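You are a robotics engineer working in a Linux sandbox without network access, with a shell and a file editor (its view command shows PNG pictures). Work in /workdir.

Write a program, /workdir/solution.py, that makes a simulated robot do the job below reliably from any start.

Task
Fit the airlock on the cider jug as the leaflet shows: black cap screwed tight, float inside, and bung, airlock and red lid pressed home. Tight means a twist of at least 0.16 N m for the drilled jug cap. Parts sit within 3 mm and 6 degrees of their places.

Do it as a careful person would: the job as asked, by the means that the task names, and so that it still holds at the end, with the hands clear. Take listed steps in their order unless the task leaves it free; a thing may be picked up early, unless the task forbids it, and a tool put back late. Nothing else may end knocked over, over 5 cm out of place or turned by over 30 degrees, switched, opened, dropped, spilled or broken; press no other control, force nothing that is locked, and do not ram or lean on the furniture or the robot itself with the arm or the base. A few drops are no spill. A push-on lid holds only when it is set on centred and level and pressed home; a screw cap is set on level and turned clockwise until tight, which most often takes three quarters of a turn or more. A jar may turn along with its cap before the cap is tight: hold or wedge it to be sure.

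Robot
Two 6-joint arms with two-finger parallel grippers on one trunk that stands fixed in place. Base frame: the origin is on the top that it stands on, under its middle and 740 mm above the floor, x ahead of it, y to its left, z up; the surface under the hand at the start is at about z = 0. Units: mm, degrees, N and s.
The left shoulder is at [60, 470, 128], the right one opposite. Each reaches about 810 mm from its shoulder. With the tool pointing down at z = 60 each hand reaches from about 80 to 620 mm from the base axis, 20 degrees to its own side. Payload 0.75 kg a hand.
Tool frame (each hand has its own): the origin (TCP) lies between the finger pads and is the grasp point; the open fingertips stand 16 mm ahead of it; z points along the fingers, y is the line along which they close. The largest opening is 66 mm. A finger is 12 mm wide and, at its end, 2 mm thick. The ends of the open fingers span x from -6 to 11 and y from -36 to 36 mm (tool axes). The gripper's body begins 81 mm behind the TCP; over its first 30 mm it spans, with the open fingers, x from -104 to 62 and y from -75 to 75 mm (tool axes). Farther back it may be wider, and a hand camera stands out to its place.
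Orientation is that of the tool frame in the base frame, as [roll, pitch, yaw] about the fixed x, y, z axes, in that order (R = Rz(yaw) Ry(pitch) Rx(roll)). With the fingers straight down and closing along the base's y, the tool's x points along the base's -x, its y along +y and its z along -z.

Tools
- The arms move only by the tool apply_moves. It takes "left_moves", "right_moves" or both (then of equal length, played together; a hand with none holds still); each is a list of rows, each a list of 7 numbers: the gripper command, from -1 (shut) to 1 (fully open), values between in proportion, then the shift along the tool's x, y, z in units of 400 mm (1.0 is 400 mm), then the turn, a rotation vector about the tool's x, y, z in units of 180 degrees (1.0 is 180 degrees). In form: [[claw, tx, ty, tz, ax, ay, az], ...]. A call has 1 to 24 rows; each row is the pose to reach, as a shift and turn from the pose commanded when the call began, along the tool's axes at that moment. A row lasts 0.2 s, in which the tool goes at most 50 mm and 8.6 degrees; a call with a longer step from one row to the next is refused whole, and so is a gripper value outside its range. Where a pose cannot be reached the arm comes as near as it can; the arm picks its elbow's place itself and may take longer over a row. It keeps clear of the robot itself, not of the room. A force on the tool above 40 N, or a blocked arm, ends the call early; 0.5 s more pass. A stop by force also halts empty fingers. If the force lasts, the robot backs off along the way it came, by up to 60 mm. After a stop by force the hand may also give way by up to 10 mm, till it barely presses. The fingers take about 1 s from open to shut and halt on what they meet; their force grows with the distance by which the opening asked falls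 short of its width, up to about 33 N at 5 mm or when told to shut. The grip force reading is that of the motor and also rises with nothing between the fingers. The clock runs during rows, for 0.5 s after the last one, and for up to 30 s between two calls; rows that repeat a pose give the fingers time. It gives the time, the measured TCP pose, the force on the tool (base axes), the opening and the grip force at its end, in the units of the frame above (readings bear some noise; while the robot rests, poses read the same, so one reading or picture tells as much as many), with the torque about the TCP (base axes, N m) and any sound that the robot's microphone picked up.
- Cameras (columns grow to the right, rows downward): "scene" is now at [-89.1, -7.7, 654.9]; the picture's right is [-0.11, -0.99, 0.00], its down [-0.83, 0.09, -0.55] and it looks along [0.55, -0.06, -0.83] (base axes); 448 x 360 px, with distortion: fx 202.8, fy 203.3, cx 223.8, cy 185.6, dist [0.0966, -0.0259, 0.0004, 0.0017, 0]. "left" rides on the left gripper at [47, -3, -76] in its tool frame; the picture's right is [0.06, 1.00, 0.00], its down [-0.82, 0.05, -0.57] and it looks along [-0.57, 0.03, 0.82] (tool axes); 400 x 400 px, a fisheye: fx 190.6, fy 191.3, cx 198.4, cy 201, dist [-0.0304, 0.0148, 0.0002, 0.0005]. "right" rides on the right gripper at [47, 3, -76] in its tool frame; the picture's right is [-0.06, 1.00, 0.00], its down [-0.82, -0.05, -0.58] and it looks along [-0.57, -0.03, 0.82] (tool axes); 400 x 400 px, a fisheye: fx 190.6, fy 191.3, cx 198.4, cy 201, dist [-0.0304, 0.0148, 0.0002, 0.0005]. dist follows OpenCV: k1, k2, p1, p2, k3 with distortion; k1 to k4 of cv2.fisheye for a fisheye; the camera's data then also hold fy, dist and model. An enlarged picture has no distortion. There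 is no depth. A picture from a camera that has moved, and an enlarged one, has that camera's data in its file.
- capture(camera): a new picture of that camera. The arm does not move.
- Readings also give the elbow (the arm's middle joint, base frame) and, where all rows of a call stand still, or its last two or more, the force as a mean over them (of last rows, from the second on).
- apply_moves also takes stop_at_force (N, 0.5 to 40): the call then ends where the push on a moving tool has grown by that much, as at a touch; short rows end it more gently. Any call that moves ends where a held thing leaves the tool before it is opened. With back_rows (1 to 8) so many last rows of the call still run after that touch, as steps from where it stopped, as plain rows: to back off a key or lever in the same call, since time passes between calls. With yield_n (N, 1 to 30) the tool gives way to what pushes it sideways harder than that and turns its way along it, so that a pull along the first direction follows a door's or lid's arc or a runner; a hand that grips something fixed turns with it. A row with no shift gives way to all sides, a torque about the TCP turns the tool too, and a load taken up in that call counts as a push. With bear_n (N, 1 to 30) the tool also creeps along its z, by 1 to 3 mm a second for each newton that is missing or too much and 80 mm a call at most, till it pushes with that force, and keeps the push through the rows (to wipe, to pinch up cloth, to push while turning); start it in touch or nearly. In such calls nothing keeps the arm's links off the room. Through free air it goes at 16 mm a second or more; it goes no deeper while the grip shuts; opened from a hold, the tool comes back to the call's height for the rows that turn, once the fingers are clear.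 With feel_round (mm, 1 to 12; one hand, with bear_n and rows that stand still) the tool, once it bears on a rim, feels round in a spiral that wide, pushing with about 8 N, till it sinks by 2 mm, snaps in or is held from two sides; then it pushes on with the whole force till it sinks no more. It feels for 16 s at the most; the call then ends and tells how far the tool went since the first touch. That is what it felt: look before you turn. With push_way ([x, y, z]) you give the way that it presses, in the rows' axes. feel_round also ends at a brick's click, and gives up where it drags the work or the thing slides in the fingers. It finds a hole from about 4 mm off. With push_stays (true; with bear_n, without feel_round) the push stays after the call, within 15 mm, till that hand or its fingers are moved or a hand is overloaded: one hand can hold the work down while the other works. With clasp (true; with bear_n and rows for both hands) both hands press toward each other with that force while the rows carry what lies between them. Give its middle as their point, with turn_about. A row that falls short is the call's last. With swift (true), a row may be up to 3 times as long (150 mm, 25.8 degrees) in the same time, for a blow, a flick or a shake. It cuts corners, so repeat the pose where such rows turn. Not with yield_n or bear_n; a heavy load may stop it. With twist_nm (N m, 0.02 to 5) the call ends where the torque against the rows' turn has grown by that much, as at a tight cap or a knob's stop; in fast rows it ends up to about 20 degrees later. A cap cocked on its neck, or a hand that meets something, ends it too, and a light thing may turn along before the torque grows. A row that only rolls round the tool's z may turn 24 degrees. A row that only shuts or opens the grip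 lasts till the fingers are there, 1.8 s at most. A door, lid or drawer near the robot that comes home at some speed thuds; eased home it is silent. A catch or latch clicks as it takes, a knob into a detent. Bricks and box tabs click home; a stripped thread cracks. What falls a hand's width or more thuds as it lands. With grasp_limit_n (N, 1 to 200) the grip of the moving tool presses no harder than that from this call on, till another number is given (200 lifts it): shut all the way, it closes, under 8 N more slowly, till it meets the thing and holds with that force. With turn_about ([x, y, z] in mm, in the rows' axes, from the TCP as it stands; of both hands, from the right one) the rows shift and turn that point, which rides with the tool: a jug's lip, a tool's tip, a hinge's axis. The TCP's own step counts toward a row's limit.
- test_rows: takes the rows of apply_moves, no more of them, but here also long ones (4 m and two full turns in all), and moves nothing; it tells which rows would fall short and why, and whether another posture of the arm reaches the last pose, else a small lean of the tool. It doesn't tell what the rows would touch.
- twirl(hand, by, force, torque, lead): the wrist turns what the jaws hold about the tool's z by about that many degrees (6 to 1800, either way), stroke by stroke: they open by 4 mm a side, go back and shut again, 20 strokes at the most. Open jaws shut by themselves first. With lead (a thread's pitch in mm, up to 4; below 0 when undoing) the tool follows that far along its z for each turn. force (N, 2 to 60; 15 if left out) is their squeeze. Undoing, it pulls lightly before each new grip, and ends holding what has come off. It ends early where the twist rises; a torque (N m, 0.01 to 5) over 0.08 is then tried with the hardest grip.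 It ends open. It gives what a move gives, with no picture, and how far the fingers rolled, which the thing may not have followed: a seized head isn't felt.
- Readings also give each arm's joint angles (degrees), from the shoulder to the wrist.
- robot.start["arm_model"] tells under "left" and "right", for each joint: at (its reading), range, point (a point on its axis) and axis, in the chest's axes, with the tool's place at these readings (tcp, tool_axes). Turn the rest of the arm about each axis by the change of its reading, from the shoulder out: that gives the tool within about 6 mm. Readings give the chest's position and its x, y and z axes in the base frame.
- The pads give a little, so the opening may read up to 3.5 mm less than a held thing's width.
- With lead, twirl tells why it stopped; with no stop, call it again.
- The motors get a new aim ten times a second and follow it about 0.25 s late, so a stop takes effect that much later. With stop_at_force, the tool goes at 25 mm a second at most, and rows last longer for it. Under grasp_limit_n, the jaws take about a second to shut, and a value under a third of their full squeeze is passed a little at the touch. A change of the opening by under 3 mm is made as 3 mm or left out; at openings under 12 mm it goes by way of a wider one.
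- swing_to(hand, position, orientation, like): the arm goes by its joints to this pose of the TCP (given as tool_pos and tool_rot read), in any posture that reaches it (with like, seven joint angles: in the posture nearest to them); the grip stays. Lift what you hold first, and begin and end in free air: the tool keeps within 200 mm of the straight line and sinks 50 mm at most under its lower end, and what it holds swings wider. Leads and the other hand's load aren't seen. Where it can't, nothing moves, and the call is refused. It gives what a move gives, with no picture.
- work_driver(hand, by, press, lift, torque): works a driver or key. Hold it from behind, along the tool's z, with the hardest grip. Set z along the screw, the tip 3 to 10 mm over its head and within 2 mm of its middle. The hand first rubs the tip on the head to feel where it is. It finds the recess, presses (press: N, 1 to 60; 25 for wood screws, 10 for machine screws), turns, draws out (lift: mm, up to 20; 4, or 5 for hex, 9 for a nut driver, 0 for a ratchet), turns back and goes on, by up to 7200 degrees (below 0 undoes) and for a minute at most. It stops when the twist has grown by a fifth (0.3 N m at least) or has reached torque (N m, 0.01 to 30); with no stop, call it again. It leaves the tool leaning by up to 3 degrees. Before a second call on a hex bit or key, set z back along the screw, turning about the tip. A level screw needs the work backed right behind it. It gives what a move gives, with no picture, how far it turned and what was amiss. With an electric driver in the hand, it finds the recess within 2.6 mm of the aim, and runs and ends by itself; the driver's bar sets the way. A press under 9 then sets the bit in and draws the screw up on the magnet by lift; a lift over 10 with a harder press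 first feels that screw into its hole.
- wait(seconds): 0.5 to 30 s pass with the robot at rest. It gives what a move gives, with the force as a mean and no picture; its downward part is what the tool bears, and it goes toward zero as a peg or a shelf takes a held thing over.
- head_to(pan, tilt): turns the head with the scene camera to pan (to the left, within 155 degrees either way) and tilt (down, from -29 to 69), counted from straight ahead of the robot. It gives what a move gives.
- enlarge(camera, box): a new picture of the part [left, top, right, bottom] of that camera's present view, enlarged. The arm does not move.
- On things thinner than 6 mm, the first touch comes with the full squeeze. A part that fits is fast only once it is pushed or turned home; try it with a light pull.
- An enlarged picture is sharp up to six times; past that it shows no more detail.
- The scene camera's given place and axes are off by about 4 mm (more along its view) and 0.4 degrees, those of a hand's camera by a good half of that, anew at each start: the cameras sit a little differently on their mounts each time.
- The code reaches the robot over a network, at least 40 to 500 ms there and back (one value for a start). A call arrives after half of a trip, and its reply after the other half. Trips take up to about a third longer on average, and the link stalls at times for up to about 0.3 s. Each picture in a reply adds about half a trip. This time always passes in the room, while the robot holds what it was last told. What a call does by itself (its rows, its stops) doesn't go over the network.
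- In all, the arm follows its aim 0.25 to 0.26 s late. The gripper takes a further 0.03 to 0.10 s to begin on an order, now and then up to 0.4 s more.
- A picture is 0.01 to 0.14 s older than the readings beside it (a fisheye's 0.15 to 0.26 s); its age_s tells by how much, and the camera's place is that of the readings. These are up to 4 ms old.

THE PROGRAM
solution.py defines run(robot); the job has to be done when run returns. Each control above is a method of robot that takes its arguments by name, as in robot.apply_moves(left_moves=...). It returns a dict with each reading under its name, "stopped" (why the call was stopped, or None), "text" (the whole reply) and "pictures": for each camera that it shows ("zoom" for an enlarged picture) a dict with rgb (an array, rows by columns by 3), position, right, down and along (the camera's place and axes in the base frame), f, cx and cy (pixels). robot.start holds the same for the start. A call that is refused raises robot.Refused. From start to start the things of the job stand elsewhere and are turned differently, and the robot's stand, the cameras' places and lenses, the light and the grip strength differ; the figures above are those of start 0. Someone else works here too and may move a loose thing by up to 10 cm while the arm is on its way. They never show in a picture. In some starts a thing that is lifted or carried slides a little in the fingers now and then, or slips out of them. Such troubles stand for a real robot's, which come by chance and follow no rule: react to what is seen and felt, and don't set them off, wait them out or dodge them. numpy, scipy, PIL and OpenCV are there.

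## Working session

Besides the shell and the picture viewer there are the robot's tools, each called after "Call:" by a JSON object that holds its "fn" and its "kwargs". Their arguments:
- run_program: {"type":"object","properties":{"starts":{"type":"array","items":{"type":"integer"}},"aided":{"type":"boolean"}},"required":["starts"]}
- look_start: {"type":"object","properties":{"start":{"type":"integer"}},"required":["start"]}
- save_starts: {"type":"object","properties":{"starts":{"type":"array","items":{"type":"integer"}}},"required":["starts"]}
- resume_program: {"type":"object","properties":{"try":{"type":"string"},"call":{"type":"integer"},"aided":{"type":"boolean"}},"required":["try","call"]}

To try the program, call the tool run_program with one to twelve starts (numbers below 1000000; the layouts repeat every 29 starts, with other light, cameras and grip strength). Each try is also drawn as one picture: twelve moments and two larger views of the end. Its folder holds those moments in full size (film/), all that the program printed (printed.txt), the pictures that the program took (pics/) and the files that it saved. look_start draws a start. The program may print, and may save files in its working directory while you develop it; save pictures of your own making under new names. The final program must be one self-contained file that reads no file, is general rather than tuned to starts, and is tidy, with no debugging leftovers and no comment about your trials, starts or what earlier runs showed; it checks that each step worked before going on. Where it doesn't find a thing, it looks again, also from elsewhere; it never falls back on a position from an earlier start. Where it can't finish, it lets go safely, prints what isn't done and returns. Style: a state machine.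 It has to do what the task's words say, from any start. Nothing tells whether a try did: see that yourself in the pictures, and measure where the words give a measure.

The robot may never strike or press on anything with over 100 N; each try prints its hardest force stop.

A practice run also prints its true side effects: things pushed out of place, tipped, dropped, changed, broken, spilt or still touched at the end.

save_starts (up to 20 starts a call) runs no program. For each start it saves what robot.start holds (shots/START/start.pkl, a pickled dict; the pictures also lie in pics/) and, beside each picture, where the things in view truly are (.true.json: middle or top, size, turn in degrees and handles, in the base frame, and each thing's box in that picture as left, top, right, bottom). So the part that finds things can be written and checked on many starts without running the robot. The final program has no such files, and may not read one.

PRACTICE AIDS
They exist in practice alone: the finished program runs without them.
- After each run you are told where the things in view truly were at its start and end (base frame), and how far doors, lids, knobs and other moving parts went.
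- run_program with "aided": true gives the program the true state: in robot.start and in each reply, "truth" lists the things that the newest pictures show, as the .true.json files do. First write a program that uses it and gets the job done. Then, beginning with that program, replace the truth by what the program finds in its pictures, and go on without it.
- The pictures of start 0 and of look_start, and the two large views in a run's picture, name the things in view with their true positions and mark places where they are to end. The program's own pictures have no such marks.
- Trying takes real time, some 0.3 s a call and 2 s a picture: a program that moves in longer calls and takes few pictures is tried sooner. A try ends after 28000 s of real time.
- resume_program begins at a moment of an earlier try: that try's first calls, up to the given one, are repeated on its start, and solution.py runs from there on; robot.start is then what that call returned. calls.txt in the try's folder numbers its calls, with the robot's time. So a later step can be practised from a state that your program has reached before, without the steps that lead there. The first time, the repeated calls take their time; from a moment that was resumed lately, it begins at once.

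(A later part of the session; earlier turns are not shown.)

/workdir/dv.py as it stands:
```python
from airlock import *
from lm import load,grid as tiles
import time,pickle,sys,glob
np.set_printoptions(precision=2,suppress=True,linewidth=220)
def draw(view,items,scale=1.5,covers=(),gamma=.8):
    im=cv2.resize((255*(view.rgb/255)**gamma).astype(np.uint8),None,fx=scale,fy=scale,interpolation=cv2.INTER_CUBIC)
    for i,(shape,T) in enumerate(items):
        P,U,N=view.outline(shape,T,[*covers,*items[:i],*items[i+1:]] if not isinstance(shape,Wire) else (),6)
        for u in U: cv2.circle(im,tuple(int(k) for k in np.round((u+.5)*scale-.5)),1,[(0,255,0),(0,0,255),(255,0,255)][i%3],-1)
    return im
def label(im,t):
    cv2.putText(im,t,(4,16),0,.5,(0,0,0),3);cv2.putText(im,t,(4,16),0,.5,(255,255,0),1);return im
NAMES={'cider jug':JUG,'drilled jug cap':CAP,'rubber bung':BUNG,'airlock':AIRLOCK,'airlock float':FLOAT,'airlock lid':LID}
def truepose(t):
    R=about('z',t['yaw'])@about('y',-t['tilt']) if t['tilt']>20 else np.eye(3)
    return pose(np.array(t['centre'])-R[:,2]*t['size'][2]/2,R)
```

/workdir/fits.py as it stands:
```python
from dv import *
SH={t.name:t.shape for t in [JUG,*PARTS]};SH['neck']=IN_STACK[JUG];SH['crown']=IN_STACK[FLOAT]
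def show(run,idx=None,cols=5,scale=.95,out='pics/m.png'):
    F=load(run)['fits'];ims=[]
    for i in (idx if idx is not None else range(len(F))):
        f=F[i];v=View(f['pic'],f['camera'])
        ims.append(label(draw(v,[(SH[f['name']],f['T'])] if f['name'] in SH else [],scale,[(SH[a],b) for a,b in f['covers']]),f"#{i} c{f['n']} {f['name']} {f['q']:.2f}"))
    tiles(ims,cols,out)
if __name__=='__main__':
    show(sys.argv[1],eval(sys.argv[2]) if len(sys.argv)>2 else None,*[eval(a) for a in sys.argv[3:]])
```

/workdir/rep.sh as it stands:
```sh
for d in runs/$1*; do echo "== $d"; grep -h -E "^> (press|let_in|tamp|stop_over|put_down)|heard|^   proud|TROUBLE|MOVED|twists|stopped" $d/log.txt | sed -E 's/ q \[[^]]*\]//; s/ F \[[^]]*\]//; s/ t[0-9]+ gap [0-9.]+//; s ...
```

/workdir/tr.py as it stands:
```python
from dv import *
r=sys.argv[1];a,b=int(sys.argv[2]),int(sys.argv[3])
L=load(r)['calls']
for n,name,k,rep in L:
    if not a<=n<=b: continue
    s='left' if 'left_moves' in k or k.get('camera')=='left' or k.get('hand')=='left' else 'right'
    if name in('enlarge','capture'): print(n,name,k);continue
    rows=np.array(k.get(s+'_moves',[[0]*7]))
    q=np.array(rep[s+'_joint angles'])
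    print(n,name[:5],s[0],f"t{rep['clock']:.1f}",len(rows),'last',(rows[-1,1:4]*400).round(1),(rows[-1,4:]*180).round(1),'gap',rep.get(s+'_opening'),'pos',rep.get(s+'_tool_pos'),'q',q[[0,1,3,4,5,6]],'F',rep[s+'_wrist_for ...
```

Call:
{"fn": "run_program", "kwargs": {"starts": [174,175,176,177,178,179,180,181,182,183,184,185], "aided": true}}

```text
start 174: the program ran to its end; ended at 437 s after 379 calls; force stops 0; side effects: none; picture: runs/024_start174/film.png
truly, at the start (base frame, mm): cider jug middle [387.0, 188.0, 116.0], turned 100.0 degrees; airlock float middle [357.0, -224.0, 18.0], turned 42.0 degrees; drilled jug cap middle [92.0, 63.0, 8.0], turned -71.0 degrees; rubber bung middle [268.0, 137.0, 13.0], turned -5.0 degrees; airlock middle [158.0, -282.0, 18.0], turned 76.0 degrees; airlock lid middle [167.0, 106.0, 7.0], turned 0.0 degrees; airlock block middle [200.0, -120.0, 13.0], turned -90.0 degrees; leaflet middle [591.0, 428.0, 133.0], turned -91.0 degrees
truly, at the end (base frame, mm): cider jug middle [387.0, 188.0, 116.0], turned 100.0 degrees; airlock float middle [387.0, 188.0, 301.0], turned 76.0 degrees; drilled jug cap middle [387.0, 188.0, 227.0], turned -26.0 degrees; rubber bung middle [387.0, 188.0, 238.0], turned 60.0 degrees; airlock middle [387.0, 188.0, 282.0], turned -87.0 degrees; airlock lid middle [387.0, 188.0, 326.0], turned -19.0 degrees
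The airlock is fitted.

start 175: the program ran to its end; ended at 535 s after 404 calls; force stops 0; side effects: none; picture: runs/024_start175/film.png
truly, at the start (base frame, mm): cider jug middle [323.0, 226.0, 116.0], turned -66.0 degrees; airlock float middle [349.0, -230.0, 18.0], turned 119.0 degrees; drilled jug cap middle [332.0, -29.0, 8.0], turned -14.0 degrees; rubber bung middle [129.0, -106.0, 13.0], turned -95.0 degrees; airlock middle [243.0, -36.0, 18.0], turned -72.0 degrees; airlock lid middle [293.0, -358.0, 7.0], turned -168.0 degrees; leaflet middle [554.0, 332.0, 133.0], turned -83.0 degrees; airlock block middle [200.0, -220.0, 13.0], turned -90.0 degrees; scrumpy bottle middle [640.0, -550.0, 125.0], turned -76.0 degrees; scrumpy bottle middle [620.0, -650.0, 125.0], turned -101.0 degrees
truly, at the end (base frame, mm): cider jug middle [323.0, 226.0, 116.0], turned -66.0 degrees; airlock float middle [320.0, 225.0, 301.0], turned 150.0 degrees; drilled jug cap middle [323.0, 226.0, 227.0], turned -73.0 degrees; rubber bung middle [323.0, 226.0, 238.0], turned -16.0 degrees; airlock middle [323.0, 226.0, 282.0], turned 164.0 degrees; airlock lid middle [323.0, 226.0, 326.0], turned -127.0 degrees
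The airlock is fitted.

start 176: the program ran to its end; ended at 466 s after 401 calls; force stops 0; side effects: none; picture: runs/024_start176/film.png
truly, at the start (base frame, mm): cider jug middle [227.0, 29.0, 116.0], turned -30.0 degrees; airlock float middle [383.0, -295.0, 18.0], turned 93.0 degrees; drilled jug cap middle [313.0, 171.0, 8.0], turned -130.0 degrees; rubber bung middle [242.0, 161.0, 13.0], turned -126.0 degrees; airlock middle [391.0, -50.0, 18.0], turned 152.0 degrees; airlock lid middle [344.0, -128.0, 7.0], turned 171.0 degrees; airlock block middle [250.0, -170.0, 13.0], turned -90.0 degrees; leaflet middle [583.0, 253.0, 133.0], turned -88.0 degrees
truly, at the end (base frame, mm): cider jug middle [229.0, 31.0, 116.0], turned -35.0 degrees; airlock float middle [228.0, 32.0, 301.0], turned -176.0 degrees; drilled jug cap middle [229.0, 31.0, 227.0], turned -117.0 degrees; rubber bung middle [229.0, 31.0, 238.0], turned -92.0 degrees; airlock middle [229.0, 31.0, 282.0], turned -139.0 degrees; airlock lid middle [229.0, 31.0, 326.0], turned 121.0 degrees
set_on: the bung is not where it was
The airlock is fitted.

start 177: the program ran to its end; ended at 749 s after 675 calls; force stops 0; side effects: none; picture: runs/024_start177/film.png
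truly, at the start (base frame, mm): cider jug middle [460.0, 28.0, 116.0], turned -165.0 degrees; airlock float middle [198.0, 63.0, 18.0], turned -62.0 degrees; drilled jug cap middle [272.0, 374.0, 8.0], turned -114.0 degrees; rubber bung middle [160.0, 127.0, 13.0], turned 56.0 degrees; airlock middle [142.0, -1.0, 18.0], turned 180.0 degrees; airlock lid middle [415.0, -277.0, 7.0], turned -111.0 degrees; leaflet middle [603.0, 442.0, 133.0], turned -98.0 degrees; scrumpy bottle middle [670.0, -550.0, 125.0], turned -101.0 degrees
truly, at the end (base frame, mm): cider jug middle [459.0, 28.0, 116.0], turned -166.0 degrees; airlock float middle [461.0, 28.0, 301.0], turned 38.0 degrees; drilled jug cap middle [459.0, 28.0, 227.0], turned 104.0 degrees; rubber bung middle [459.0, 28.0, 238.0], turned 120.0 degrees; airlock middle [459.0, 28.0, 282.0], turned 134.0 degrees; airlock lid middle [459.0, 28.0, 326.0], turned 84.0 degrees
   MOVED c416 airlock lid [415.0, -277.0, 7.0]->[395.0, -364.0, 7.0]
pick: the red lid is not where it was
   MOVED c461 airlock lid [317.0, -7.0, 48.0]->[335.0, -2.0, 47.0]
set_on: the red lid does not go in
The airlock is fitted.

start 178: the program ran to its end; ended at 645 s after 299 calls; force stops 0; side effects: none; picture: runs/024_start178/film.png
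truly, at the start (base frame, mm): cider jug middle [441.0, -160.0, 116.0], turned -167.0 degrees; airlock float middle [219.0, -400.0, 18.0], turned 158.0 degrees; drilled jug cap middle [433.0, 55.0, 8.0], turned 30.0 degrees; rubber bung middle [182.0, 294.0, 13.0], turned 81.0 degrees; airlock middle [249.0, 6.0, 18.0], turned -149.0 degrees; airlock lid middle [344.0, -305.0, 7.0], turned -74.0 degrees; airlock block middle [250.0, -170.0, 13.0], turned -90.0 degrees
truly, at the end (base frame, mm): cider jug middle [441.0, -160.0, 116.0], turned -167.0 degrees; airlock float middle [219.0, -400.0, 18.0], turned 158.0 degrees; drilled jug cap middle [151.0, -556.0, 8.0], turned -70.0 degrees; rubber bung middle [182.0, 294.0, 13.0], turned 81.0 degrees; airlock middle [249.0, 6.0, 18.0], turned -149.0 degrees; airlock lid middle [344.0, -305.0, 7.0], turned -74.0 degrees
set_on: the jug is not where it was
   !! call 52 stopped: stopped in row 15 (right hand): the held thing left the tool; the commanded pose is now the measured one
   !! call 52 heard thud
survey: the hand was stopped on its way
survey: the black cap is nowhere to be seen
survey: the black cap is nowhere to be seen
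survey: the black cap is nowhere to be seen
survey: the black cap is nowhere to be seen
survey: the black cap is nowhere to be seen
survey: the black cap is nowhere to be seen
survey: the black cap is nowhere to be seen
survey: the black cap is nowhere to be seen
survey: the black cap is nowhere to be seen
Not fitted: black cap, bung, airlock, float, red lid.

start 179: the program ran to its end; ended at 547 s after 400 calls; force stops 0; side effects: none; picture: runs/024_start179/film.png
truly, at the start (base frame, mm): cider jug middle [330.0, -114.0, 116.0], turned -161.0 degrees; airlock float middle [386.0, -265.0, 18.0], turned 150.0 degrees; drilled jug cap middle [301.0, 79.0, 8.0], turned -154.0 degrees; rubber bung middle [447.0, 92.0, 13.0], turned -125.0 degrees; airlock middle [334.0, -287.0, 18.0], turned 87.0 degrees; airlock lid middle [457.0, -298.0, 7.0], turned -6.0 degrees; airlock block middle [250.0, -270.0, 13.0], turned -90.0 degrees; leaflet middle [647.0, 232.0, 133.0], turned -91.0 degrees
truly, at the end (base frame, mm): cider jug middle [330.0, -115.0, 116.0], turned -164.0 degrees; drilled jug cap middle [330.0, -115.0, 227.0], turned -96.0 degrees; rubber bung middle [330.0, -115.0, 238.0], turned 132.0 degrees; airlock middle [330.0, -115.0, 282.0], turned -135.0 degrees; airlock lid middle [330.0, -115.0, 326.0], turned 64.0 degrees
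The airlock is fitted.

start 180: the program ran to its end; ended at 536 s after 431 calls; force stops 0; side effects: none; picture: runs/024_start180/film.png
truly, at the start (base frame, mm): cider jug middle [359.0, 108.0, 116.0], turned -147.0 degrees; airlock float middle [163.0, 33.0, 18.0], turned 67.0 degrees; drilled jug cap middle [271.0, 317.0, 8.0], turned -45.0 degrees; rubber bung middle [336.0, 401.0, 13.0], turned -17.0 degrees; airlock middle [92.0, -250.0, 18.0], turned -145.0 degrees; airlock lid middle [357.0, -51.0, 7.0], turned -104.0 degrees; leaflet middle [607.0, 446.0, 133.0], turned -100.0 degrees; scrumpy bottle middle [670.0, -550.0, 125.0], turned -101.0 degrees
truly, at the end (base frame, mm): cider jug middle [361.0, 110.0, 116.0], turned -157.0 degrees; airlock float middle [362.0, 110.0, 301.0], turned 50.0 degrees; drilled jug cap middle [361.0, 110.0, 227.0], turned 3.0 degrees; rubber bung middle [361.0, 110.0, 238.0], turned -148.0 degrees; airlock middle [361.0, 110.0, 282.0], turned -108.0 degrees; airlock lid middle [361.0, 110.0, 326.0], turned -154.0 degrees
The airlock is fitted.

start 181: the program ran to its end; ended at 515 s after 447 calls; force stops 0; side effects: none; picture: runs/024_start181/film.png
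truly, at the start (base frame, mm): cider jug middle [363.0, 101.0, 116.0], turned -25.0 degrees; airlock float middle [240.0, 97.0, 18.0], turned -143.0 degrees; drilled jug cap middle [186.0, 290.0, 8.0], turned 66.0 degrees; rubber bung middle [106.0, 289.0, 13.0], turned -78.0 degrees; airlock middle [146.0, 138.0, 18.0], turned -121.0 degrees; airlock lid middle [144.0, 7.0, 7.0], turned 67.0 degrees; leaflet middle [549.0, 419.0, 133.0], turned -88.0 degrees; scrumpy bottle middle [670.0, -500.0, 125.0], turned -101.0 degrees
truly, at the end (base frame, mm): cider jug middle [363.0, 101.0, 116.0], turned -26.0 degrees; airlock float middle [364.0, 102.0, 301.0], turned 175.0 degrees; drilled jug cap middle [363.0, 101.0, 227.0], turned 92.0 degrees; rubber bung middle [363.0, 101.0, 238.0], turned 43.0 degrees; airlock middle [363.0, 101.0, 282.0], turned 95.0 degrees; airlock lid middle [363.0, 101.0, 326.0], turned 137.0 degrees; leaflet middle [549.0, 419.0, 133.0], turned -88.0 degrees
   MOVED c150 rubber bung [106.0, 289.0, 13.0]->[54.0, 263.0, 14.0]
   MOVED c151 rubber bung [54.0, 263.0, 14.0]->[42.0, 258.0, 13.0]
pick: the bung is not where it was
The airlock is fitted.

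start 182: the program ran to its end; ended at 487 s after 347 calls; force stops 0; side effects: none; picture: runs/024_start182/film.png
truly, at the start (base frame, mm): cider jug middle [356.0, -164.0, 116.0], turned 41.0 degrees; airlock float middle [127.0, -96.0, 18.0], turned 36.0 degrees; drilled jug cap middle [262.0, 139.0, 8.0], turned -102.0 degrees; rubber bung middle [84.0, 175.0, 13.0], turned 103.0 degrees; airlock middle [168.0, 50.0, 18.0], turned -134.0 degrees; airlock lid middle [90.0, -228.0, 7.0], turned -49.0 degrees; airlock block middle [200.0, -70.0, 13.0], turned -90.0 degrees
truly, at the end (base frame, mm): cider jug middle [356.0, -163.0, 116.0], turned 41.0 degrees; airlock float middle [357.0, -163.0, 301.0], turned 77.0 degrees; drilled jug cap middle [356.0, -163.0, 227.0], turned -135.0 degrees; rubber bung middle [356.0, -163.0, 238.0], turned -13.0 degrees; airlock middle [356.0, -163.0, 282.0], turned 101.0 degrees; airlock lid middle [356.0, -163.0, 326.0], turned 8.0 degrees
set_on: the jug is not where it was
The airlock is fitted.

start 183: the program ran to its end; ended at 482 s after 393 calls; force stops 0; side effects: none; picture: runs/024_start183/film.png
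truly, at the start (base frame, mm): cider jug middle [296.0, 18.0, 116.0], turned 78.0 degrees; airlock float middle [257.0, -94.0, 18.0], turned -145.0 degrees; drilled jug cap middle [273.0, 351.0, 8.0], turned 158.0 degrees; rubber bung middle [303.0, 128.0, 13.0], turned 57.0 degrees; airlock middle [185.0, -335.0, 18.0], turned -117.0 degrees; airlock lid middle [78.0, -69.0, 7.0], turned -7.0 degrees; airlock block middle [200.0, -170.0, 13.0], turned -90.0 degrees; leaflet middle [567.0, 221.0, 133.0], turned -79.0 degrees
truly, at the end (base frame, mm): cider jug middle [296.0, 18.0, 116.0], turned 78.0 degrees; airlock float middle [296.0, 16.0, 301.0], turned 163.0 degrees; drilled jug cap middle [296.0, 18.0, 227.0], turned -26.0 degrees; rubber bung middle [296.0, 18.0, 238.0], turned 156.0 degrees; airlock middle [296.0, 18.0, 282.0], turned -148.0 degrees; airlock lid middle [296.0, 18.0, 326.0], turned 103.0 degrees
The airlock is fitted.

start 184: the program ran to its end; ended at 494 s after 340 calls; force stops 0; side effects: none; picture: runs/024_start184/film.png
truly, at the start (base frame, mm): cider jug middle [319.0, 154.0, 116.0], turned 67.0 degrees; airlock float middle [105.0, -284.0, 18.0], turned 46.0 degrees; drilled jug cap middle [125.0, 127.0, 8.0], turned 148.0 degrees; rubber bung middle [107.0, -43.0, 13.0], turned 19.0 degrees; airlock middle [492.0, -299.0, 18.0], turned 58.0 degrees; airlock lid middle [309.0, -138.0, 7.0], turned 60.0 degrees; airlock block middle [250.0, -270.0, 13.0], turned -90.0 degrees; leaflet middle [582.0, 69.0, 133.0], turned -83.0 degrees
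truly, at the end (base frame, mm): cider jug middle [319.0, 154.0, 116.0], turned 67.0 degrees; drilled jug cap middle [319.0, 154.0, 227.0], turned 108.0 degrees; rubber bung middle [319.0, 154.0, 238.0], turned 178.0 degrees; airlock middle [319.0, 154.0, 282.0], turned -132.0 degrees; airlock lid middle [319.0, 154.0, 326.0], turned 49.0 degrees; airlock block middle [250.0, -270.0, 13.0], turned -90.0 degrees
The airlock is fitted.

start 185: the program ran to its end; ended at 589 s after 428 calls; force stops 0; side effects: none; picture: runs/024_start185/film.png
truly, at the start (base frame, mm): cider jug middle [430.0, 54.0, 116.0], turned -19.0 degrees; airlock float middle [318.0, -68.0, 18.0], turned 141.0 degrees; drilled jug cap middle [199.0, -136.0, 8.0], turned -67.0 degrees; rubber bung middle [60.0, 140.0, 13.0], turned -144.0 degrees; airlock middle [159.0, 8.0, 18.0], turned 37.0 degrees; airlock lid middle [277.0, -328.0, 7.0], turned -97.0 degrees; airlock block middle [250.0, -220.0, 13.0], turned -90.0 degrees; leaflet middle [630.0, 199.0, 133.0], turned -90.0 degrees
truly, at the end (base frame, mm): cider jug middle [429.0, 53.0, 116.0], turned -19.0 degrees; airlock float middle [430.0, 56.0, 301.0], turned 86.0 degrees; drilled jug cap middle [429.0, 53.0, 227.0], turned 2.0 degrees; rubber bung middle [429.0, 53.0, 238.0], turned -123.0 degrees; airlock middle [429.0, 53.0, 282.0], turned -105.0 degrees; airlock lid middle [429.0, 53.0, 326.0], turned -101.0 degrees
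The airlock is fitted.
```

```bash
cd /workdir && sh rep.sh 024 900; head -120 runs/024_start178/log.txt | cut -c1-200
```

```text
== runs/024_start174
 twists 48 [0.11 0.09 0.12 0.14 0.24 0.58] proud 3.6; proud -0.0;> press bung l c197 off [0. 0.2 1.3]; heard snap; proud 0.2;> press lock r c271 off [ 0.4 -0.2 0.7]; heard snap; proud 1.3;> let_in loat l c323 off [-0.6 1.3 20.7]; proud -0.0;> press lid l c371 off [ 0.5 -0.1 1.8]; heard snap; proud 0.4;

== runs/024_start175
 twists 49 [0.15 0.15 0.14 0.28 0.42 0.82] proud -3.3; proud -0.2;> press bung l c181 off [-0.5 -0.1 0.9]; heard snap; proud -0.0;> press lock l c253 off [-0.2 0.1 1.4]; heard snap; proud 0.3;> let_in loat l c304 off [ 1.4 0.2 25.9]; proud 0.7;> put_down lid r c321 off [ -33.2 -585. -228.3];> press lid l c396 off [-0.6 1. 1.5]; heard snap; proud 0.8;

== runs/024_start176
 twists 49 [0.13 0.13 0.11 0.23 0.43 0.8 ] proud 1.2; proud -0.9;> press bung l c215 off [1. 0. 0.7]; heard snap; proud 0.3; TROUBLE set_on c260: Trouble('the bung is not where it was');> press lock r c292 off [ 1. -0.1 7.7]; heard snap; proud 1.3;> let_in loat r c345 off [ 0.3 0.5 25.6]; proud 1.0;> press lid r c393 off [-0.5 -0.2 1.2]; heard snap; proud 0.6;

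== runs/024_start177
 twists 49 [0.11 0.15 0.11 0.21 0.35 0.95] proud 0.2; proud 0.8;> press bung l c203 off [-0.2 0.1 0.8]; heard snap; proud 0.0;> press lock l c344 off [-0.8 -1. 1.4]; heard snap; proud 0.2;> let_in loat l c405 off [ 1.7 -0. 22.8]; proud 0.3; MOVED c416 airlock lid [415.0, -277.0, 7.0]->[395.0, -364.0, 7.0]; TROUBLE pick c417: Trouble('the red lid is not where it was');> put_down lid r c438 off [ -72.3 -408.8 -228.4]; MOVED c461 airlock lid [317.0, -7.0, 48.0]->[335.0, -2.0, 47.0]; TROUBLE set_on c628: Trouble('the red lid does not go in');> press lid l c666 off [-0.3 -0.2 2.2]; heard snap; proud 1.0;

== runs/024_start178
 TROUBLE set_on c49: Trouble('the jug is not where it was'); stopped: stopped in row 15 (right hand): the held thing left the tool; the commanded pose is now th; heard thud; TROUBLE survey c52: Trouble('the hand was stopped on its way'); TROUBLE survey c80: Trouble('the black cap is nowhere to be seen'); TROUBLE survey c107: Trouble('the black cap is nowhere to be seen'); TROUBLE survey c134: Trouble('the black cap is nowhere to be seen'); TROUBLE survey c161: Trouble('the black cap is nowhere to be seen'); TROUBLE survey c188: Trouble('the black cap is nowhere to be seen'); TROUBLE survey c215: Trouble('the black cap is nowhere to be seen'); TROUBLE survey c242: Trouble('the black cap is nowhere to be seen'); TROUBLE survey c269: Trouble('the black cap is nowhere to be seen'); TROUBLE survey c296: Trouble('the black cap is nowhere to be seen');

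== runs/024_start179
 twists 51 [0.11 0.24 0.43 0.1 0.74 0.33] proud -4.6; proud -0.5;> press bung l c208 off [ 0.6 -0.3 0.4]; heard snap; proud 0.1;> press lock r c264 off [1. 0.5 1. ]; heard snap; proud -0.2;> let_in loat r c326 off [-0.1 0.1 21.5]; proud 1.1;> press lid r c392 off [ 0.1 -0.3 1.5]; heard snap; proud 0.2;

== runs/024_start180
 twists 50 [0.16 0.18 0.28 0.45 0.31 0.68] proud -0.2; proud -0.6;> press bung l c259 off [-0.1 -0.6 0.9]; heard snap; proud 0.2;> press lock r c305 off [0.3 0.5 2.4]; heard snap; proud 0.6;> let_in loat l c367 off [ 0.3 0.7 21.5]; proud 0.8;> press lid l c422 off [0.6 0.1 1.2]; heard snap; proud 0.6;

== runs/024_start181
 twists 50 [0.15 0.17 0.19 0.36 0.35 0.99] proud -3.9; proud -0.7; MOVED c150 rubber bung [106.0, 289.0, 13.0]->[54.0, 263.0, 14.0]; MOVED c151 rubber bung [54.0, 263.0, 14.0]->[42.0, 258.0, 13.0]; TROUBLE pick c152: Trouble('the bung is not where it was');> press bung l c217 off [-0.5 0.2 1.2]; heard snap; proud 0.4;> press lock l c336 off [ 0. -0.4 1.8]; heard snap; proud 0.2;> let_in loat l c389 off [-0.9 1.1 20.7]; proud 0.6;> press lid l c439 off [-0.2 -0.7 1.3]; heard snap; proud 0.8;

== runs/024_start182
 TROUBLE set_on c55: Trouble('the jug is not where it was'); twists 48 [0.09 0.1 0.12 0.13 0.26 0.73] proud 3.4; proud 1.8;> press bung r c197 off [ 0.2 -0.3 1.2]; heard snap; proud 0.1;> press lock l c247 off [ 1.2 -0.3 0.3]; heard snap; proud 0.1;> let_in loat r c298 off [ 1.3 -0.7 20.1]; proud 1.7;> press lid r c339 off [-0.2 -0.1 2.2]; heard snap; proud 1.6;

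== runs/024_start183
 twists 49 [0.09 0.17 0.17 0.35 0.43 0.56] proud -1.5; proud -1.1;> press bung l c204 off [0.3 0.1 1.3]; heard snap; proud 0.3;> press lock r c250 off [0.8 0.9 2.2]; heard snap; proud 0.0;> let_in loat l c318 off [-1.9 -0.9 24.4]; proud 0.2;> press lid l c385 off [-0.3 -0.2 1.5]; heard snap; proud 0.4;

== runs/024_start184
 twists 48 [0.18 0.13 0.14 0.12 0.32 1.01] proud -1.4; proud 0.3;> press bung l c185 off [ 0.3 -0. 1.5]; heard snap; proud 0.2;> press lock r c242 off [-0.2 0.8 0.9]; heard snap; proud -0.3;> let_in loat l c292 off [ 0. -0.3 24.2]; proud 0.9;> press lid l c332 off [-0.4 0.3 2. ]; heard snap; proud 0.5;

== runs/024_start185
 twists 49 [0.13 0.19 0.22 0.39 0.41 0.7 ] proud -4.1; proud -1.0;> press bung l c208 off [0.3 0.1 0.8]; heard snap; proud 0.4;> press lock r c255 off [-0.5 0.4 1.6]; heard snap; proud -0.1;> let_in loat l c318 off [-2.4 -1. 19.4]; proud 0.9;> put_down lid r c335 off [-154.8 -387.6 -230. ];> press lid l c420 off [-1.2 0.7 0.7]; heard snap; proud 0.7;

> survey     cap l c0 t0 gap 66.0 F [ 0.6 -0.3 -0.4] q [-61.  23.  45.  -0. 113. -60.]
   map#0 jug @0 (array([ 445., -166.,  116.]), array([0., 0., 1.]))
   map#0 airlock @90 (array([247.,   0.,  18.]), array([0.9, 0.5, 0. ]))
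   map#0 black cap @0 (array([433.,  50.,   8.]), array([0., 0., 1.]))
   map#0 red lid @0 (array([ 346., -314.,    6.]), array([0., 0., 1.]))
   map#0 float @0 (array([ 219., -413.,   18.]), array([0., 0., 1.]))
   map#0 block @0 (array([ 242., -178.,    0.]), array([0., 0., 1.]))
   map#0 bung @0 (array([178., 289.,  13.]), array([0., 0., 1.]))
> plan       cap l c11 t10 gap 66.0 F [ 2.5 -0.8  4.8] q [ 29. -35.  95.   0. 105.  -0.]
> pick       cap r c11 t10 gap 66.0 F [3.2 0.  5.2] q [-29. -35.  95.  -0. 105.   0.]
   watch#0 c13 0.01
   watch#1 c15 0.01
   watch#2 c17 0.01
   watch#3 c19 0.12
   fit#0 c22 black cap q=0.85 shift [ 0.5  0.3 -1.2] tilt [ 3.  -3.  -0.2]
   fit#1 c22 black cap q=0.50 shift [ 5.7  2.3 -8.9] tilt [-2.4  4.9  3.9]
   fit#2 c22 black cap q=0.39 shift [ 4.2  2.2 -9.2] tilt [  9.6 -13.7  -7.1]
   fit#3 c22 black cap q=0.47 shift [-6.9 -3.2 -9. ] tilt [-2.   6.1  0.7]
   fit#4 c22 black cap q=0.43 shift [ 3.7  1.4 -8.4] tilt [ 1.9 -4.7 -7.3]
   fit#5 c22 black cap q=0.59 shift [ 0.5  0.4 -1.2] tilt [-3.1  3.1  0.2]
   fit#6 c22 black cap q=0.87 shift [ 0.5  0.4 -1.2] tilt [ 3.1 -3.1 -0.2]
   fit#7 c22 black cap q=0.86 shift [-0.  0.  0.] tilt [ 0.1 -0.1 -0. ]
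   fit#8 c22 black cap q=0.59 shift [ 0.  0. -0.] tilt [-0.1  0.1  0. ]
   fit#9 c25 black cap q=0.96 shift [ 0.1  0.6 -0.1] tilt [ 0.6 -0.4 -0. ]
   fit#10 c33 black cap q=0.95 shift [-0.3 -0.9 -0.5] tilt [ 0.6  0.2 -0. ]
> carry      cap r c33 t42 gap 42.0 F [-0.1  1.  -5.6] q [ 59.  40.  68. -27.  40.  50.]
   watch#4 c34 0.05
   watch#5 c36 0.14
   watch#6 c38 0.24
   fit#11 c40 black cap q=0.97 shift [-0.1  0.   0. ] tilt [ 0.  0. -0.]
   fit#12 c41 neck q=0.86 shift [-2.6 -0.3 -1.2] tilt [ 0.5 -0.2 -0. ]
> set_on     cap r c41 t49 gap 41.6 F [-4.9 -5.4 -3.2] q [ 47.   3.  84. -24.  61.  46.] off [-0.8 -0.5 45.2]
   fit#13 c43 neck q=0.75 shift [-0.3  0.3 -0.3] tilt [-0.  -0.1 -0. ]
   fit#14 c48 black cap q=0.94 shift [0.6 0.1 0.1] tilt [ 0.1  0.  -0. ]
   fit#15 c49 neck q=0.45 shift [-1.  -0.2  1.7] tilt [ 0.9 -1.  -0. ]
   TROUBLE set_on c49: Trouble('the jug is not where it was')
> back_off   cap r c49 t56 gap 41.1 F [5.3 6.1 1.7] q [ 47.   3.  89. -25.  56.  49.] off [ 0.1 -0.  16.3]
> survey     cap r c51 t58 gap 41.1 F [-2.6 -2.1 -4.6] q [ 47.   3.  84. -24.  61.  46.] off [-0.1 -0.4 41.6]
   !! call 52 stopped: stopped in row 15 (right hand): the held thing left the tool; the commanded pose is now the measured one
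   !! call 52 heard thud
   TROUBLE survey c52: Trouble('the hand was stopped on its way')
> back_off   cap r c52 t64 gap 0.0 F [-2.1 -0.4  0.1] q [-30. -35.  96.  -0. 105.   0.] off [-229.6 -404.1  120.4]
> survey     cap r c54 t66 gap 0.0 F [-2.6  2.2 -6.6] q [-30. -32.  89.  -0. 110.  -0.]
   map#1 jug @0 (array([ 446., -166.,  116.]), array([0., 0., 1.]))
   map#1 airlock @90 (array([247.,   0.,  18.]), array([0.9, 0.5, 0. ]))
   map#1 black cap @0 None
   map#1 black cap @180 None
   map#1 black cap @90 None
   map#1 red lid @0 (array([ 346., -315.,    6.]), array([0., 0., 1.]))
   map#1 float @0 (array([ 219., -412.,   18.]), array([0., 0., 1.]))
   map#1 block @0 (array([ 242., -178.,    0.]), array([0., 0., 1.]))
   map#1 bung @0 (array([178., 289.,  13.]), array([0., 0., 1.]))
   map#2 black cap @0 None
   map#2 black cap @180 None
   map#2 black cap @90 None
   map#3 black cap @0 None
   map#3 black cap @180 None
   map#3 black cap @90 None
   map#4 black cap @0 None
   map#4 black cap @180 None
   map#4 black cap @90 None
   TROUBLE survey c80: Trouble('the black cap is nowhere to be seen')
> back_off   cap r c80 t114 gap 0.0 F [3.5 0.1 4.5] q [-30. -35.  95.  -0. 105.  -0.]
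> survey     cap r c82 t129 gap 0.0 F [-1.9  3.2 -6.7] q [-30. -33.  88.  -0. 110.  -1.]
   map#5 jug @0 (array([ 445., -166.,  116.]), array([0., 0., 1.]))
   map#5 airlock @90 (array([247.,   1.,  18.]), array([0.9, 0.5, 0. ]))
   map#5 black cap @0 None
   map#5 black cap @180 None
   map#5 black cap @90 None
   map#5 red lid @0 (array([ 346., -314.,    6.]), array([0., 0., 1.]))
   map#5 float @0 (array([ 219., -413.,   18.]), array([0., 0., 1.]))
   map#5 block @0 (array([ 242., -178.,    0.]), array([0., 0., 1.]))
   map#5 bung @0 (array([178., 289.,  13.]), array([0., 0., 1.]))
   map#6 black cap @0 None
   map#6 black cap @180 None
   map#6 black cap @90 None
   map#7 black cap @0 None
   map#7 black cap @180 None
   map#7 black cap @90 None
   map#8 black cap @0 None
   map#8 black cap @180 None
   map#8 black cap @90 None
   TROUBLE survey c107: Trouble('the black cap is nowhere to be seen')
> back_off   cap r c107 t175 gap 0.0 F [ 3.2 -1.   5.2] q [-29. -35.  95.  -0. 105.  -0.]
> survey     cap r c109 t190 gap 0.0 F [-1.5  1.9 -6.7] q [-29. -32.  88.  -0. 110.  -0.]
   map#9 jug @0 (array([ 449., -166.,  116.]), array([0., 0., 1.]))
   map#9 airlock @90 (array([247.,   0.,  18.]), array([0.8, 0.5, 0. ]))
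   map#9 black cap @0 None
   map#9 black cap @180 None
   map#9 black cap @90 None
   map#9 red lid @0 (array([ 346., -315.,    6.]), array([0., 0., 1.]))
   map#9 float @0 (array([ 219., -412.,   18.]), array([0., 0., 1.]))
   map#9 block @0 (array([ 242., -178.,    0.]), array([0., 0., 1.]))
   map#9 bung @0 (array([178., 289.,  13.]), array([0., 0., 1.]))
   map#10 black cap @0 None
   map#10 black cap @180 None
   map#10 black cap @90 None
   map#11 black cap @0 None
   map#11 black cap @180 None
   map#11 black cap @90 None
   map#12 black cap @0 None
   map#12 black cap @180 None
   map#12 black cap @90 None
   TROUBLE survey c134: Trouble('the black cap is nowhere to be seen')
> back_off   cap r c134 t241 gap 0.0 F [ 3.5 -1.   5.5] q [-30. -34.  95.   0. 105.  -0.]
> survey     cap r c136 t257 gap 0.0 F [-1.5  4.  -5.9] q [-30. -32.  88.  -0. 110.  -1.]
   map#13 jug @0 (array([ 445., -166.,  116.]), array([0., 0., 1.]))
   map#13 airlock @90 (array([247.,   1.,  18.]), array([0.9, 0.5, 0. ]))
   map#13 black cap @0 None
   map#13 black cap @180 None
   map#13 black cap @90 None
   map#13 red lid @0 (array([ 346., -315.,    6.]), array([0., 0., 1.]))
   map#13 float @0 (array([ 220., -412.,   18.]), array([0., 0., 1.]))
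   map#13 block @0 (array([ 242., -177.,    0.]), array([0., 0., 1.]))
   map#13 bung @0 (array([178., 289.,  13.]), array([0., 0., 1.]))
   map#14 black cap @0 None
   map#14 black cap @180 None
   map#14 black cap @90 None
   map#15 black cap @0 None
   map#15 black cap @180 None
```

View /workdir/runs/024_start178/film.png

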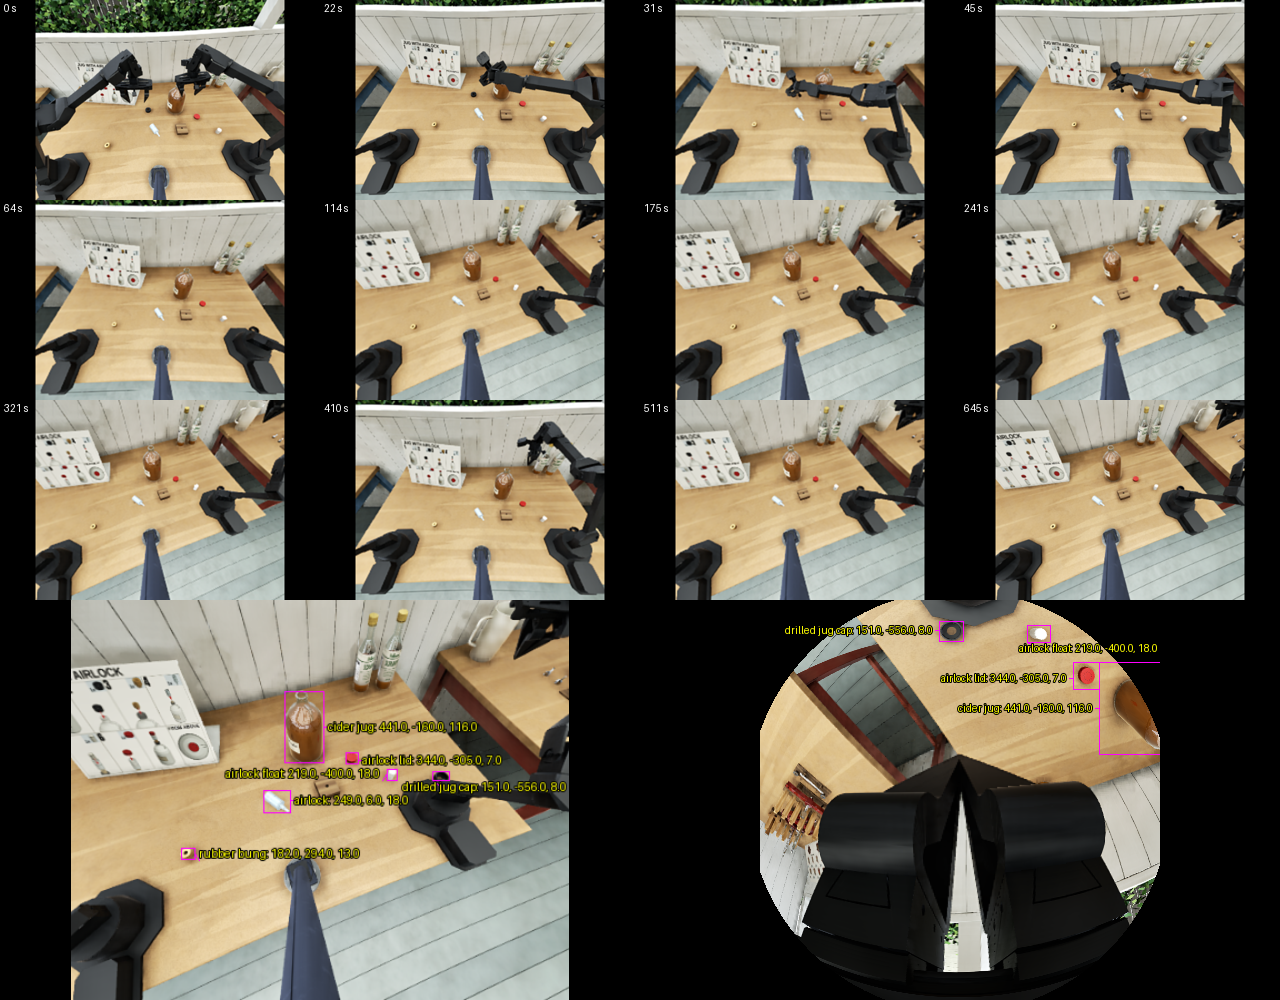

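```bash
cd /workdir && python3 fits.py runs/024_start178 "[11,12,13,14,15]" 3 1 && python3 tr.py runs/024_start178 30 54 | cut -c1-220; sed -n 48,54p runs/024_start178/calls.txt | cut -c1-300
```

```text
30 apply r t38.8 2 last [15.4 -3.1 13.4] [ 0.8  1.7 -0.3] gap 62.0 pos [434.0, 44.8, 19.9] q [ 59.4  44.1  70.7 -32.1  34.3  56.1] F [-4.6, -8.6, 3.0]
31 apply r t40.6 1 last [0. 0. 0.] [-0.  0. -0.] gap 41.6 pos [434.6, 46.4, 20.8] q [ 59.4  44.2  70.5 -31.9  34.1  56.1] F [-2.8, -3.0, 1.0]
32 apply r t42.2 5 last [-47.3   7.4 -55.4] [-1.1 -1.3  0.5] gap 42.0 pos [434.4, 46.3, 72.9] q [ 59.3  40.1  67.5 -26.7  40.4  49.8] F [-0.1, 1.0, -5.6]
33 enlarge {'camera': 'right', 'box': [139, 104, 268, 211]}
34 capture {'camera': 'scene'}
35 apply r t44.4 2 last [-18.1  -9.5 -46.9] [-1.8 -0.1  1.5] gap 41.6 pos [426.9, 31.8, 127.5] q [ 58.7  32.3  71.  -23.4  41.8  47.2] F [6.4, 12.2, -1.5]
36 capture {'camera': 'scene'}
37 apply r t45.8 2 last [-16.4 -12.9 -64.9] [-2.7 -0.3  1.8] gap 41.6 pos [410.9, 0.5, 188.8] q [ 57.4  21.5  77.2 -18.   43.5  43.1] F [5.7, 9.7, 1.5]
38 capture {'camera': 'scene'}
39 apply r t48.9 10 last [ -39.5 -140.7 -117.5] [17.4 -1.  10.1] gap 41.6 pos [438.4, -166.7, 281.9] q [ 47.    3.4  83.9 -23.5  61.5  45.5] F [-4.9, -5.4, -3.2]
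40 enlarge {'camera': 'right', 'box': [138, 103, 267, 210]}
41 enlarge {'camera': 'right', 'box': [145, 47, 264, 157]}
42 apply r t50.6 2 last [10.  -2.1 11.1] [ 0.7  0.7 -0. ] gap 41.6 pos [439.4, -166.4, 273.7] q [ 47.    3.6  85.3 -24.1  60.2  46.7] F [0.1, 0.2, 3.0]
43 enlarge {'camera': 'right', 'box': [159, 60, 241, 143]}
44 apply r t52.5 3 last [12.7 -1.7 16. ] [ 0.2 -0.   0.1] gap 41.6 pos [440.1, -168.6, 252.4] q [ 47.    3.7  89.2 -25.8  56.9  49.1] F [0.3, 0.1, 3.7]
45 apply r t53.6 2 last [-4.9  4.1 -4.5] [-1.  -0.4  0.2] gap 41.6 pos [439.5, -166.3, 252.9] q [ 47.    3.7  88.9 -25.   56.8  48.7] F [-6.3, -5.7, -2.7]
46 apply r t54.6 2 last [ 0.9 -3.7 -5.1] [ 0.  -0.3  0.2] gap 41.1 pos [439.7, -166.7, 253.0] q [ 47.    3.7  88.9 -25.1  56.9  48.7] F [6.3, 6.8, 1.4]
47 apply r t55.6 2 last [-0.2 -0.2 -0.7] [ 0.  -0.1  0.1] gap 41.1 pos [439.4, -166.8, 253.0] q [ 47.    3.6  89.2 -25.1  56.6  48.7] F [5.3, 6.1, 1.7]
48 enlarge {'camera': 'right', 'box': [138, 103, 267, 210]}
49 enlarge {'camera': 'right', 'box': [167, 87, 233, 161]}
50 apply r t57.3 2 last [1.2 1.6 3.5] [-0.1  0.5 -0.3] gap 41.1 pos [438.7, -167.7, 252.3] q [ 47.    3.6  89.2 -25.1  56.9  48.8] F [-1.3, -1.8, -2.4]
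51 apply r t58.5 3 last [-18.5   2.7 -23.6] [-0.3  0.   0. ] gap 41.1 pos [438.7, -166.9, 278.3] q [ 47.    3.6  84.2 -23.6  61.3  46.2] F [-2.6, -2.1, -4.6]
52 apply r t63.5 15 last [ 142.  -356.1 -248.8] [21.8 22.1 31.7] gap 0.0 pos [224.2, -564.5, 359.5] q [-29.7 -34.6  95.8  -0.2 105.    0.1] F [-2.1, -0.4, 0.1]
53 apply r t64.5 2 last [ 1.1 -0.8 -0.3] [0.2 0.1 0.1] gap 0.0 pos [224.3, -564.5, 359.4] q [-29.7 -34.6  95.8  -0.2 105.    0.2] F [2.1, 0.2, 1.4]
54 apply r t65.7 3 last [ -7.6  -0.8 -27.1] [ 0.2 -0.1 -0.3] gap 0.0 pos [223.5, -564.7, 385.3] q [-29.8 -31.9  88.4  -0.3 110.   -0.1] F [-2.6, 2.2, -6.6]
48 55.8 s enlarge
49 56.1 s enlarge
50 57.3 s apply_moves
51 58.5 s apply_moves
52 63.5 s apply_moves
53 64.5 s apply_moves
54 65.7 s apply_moves
```

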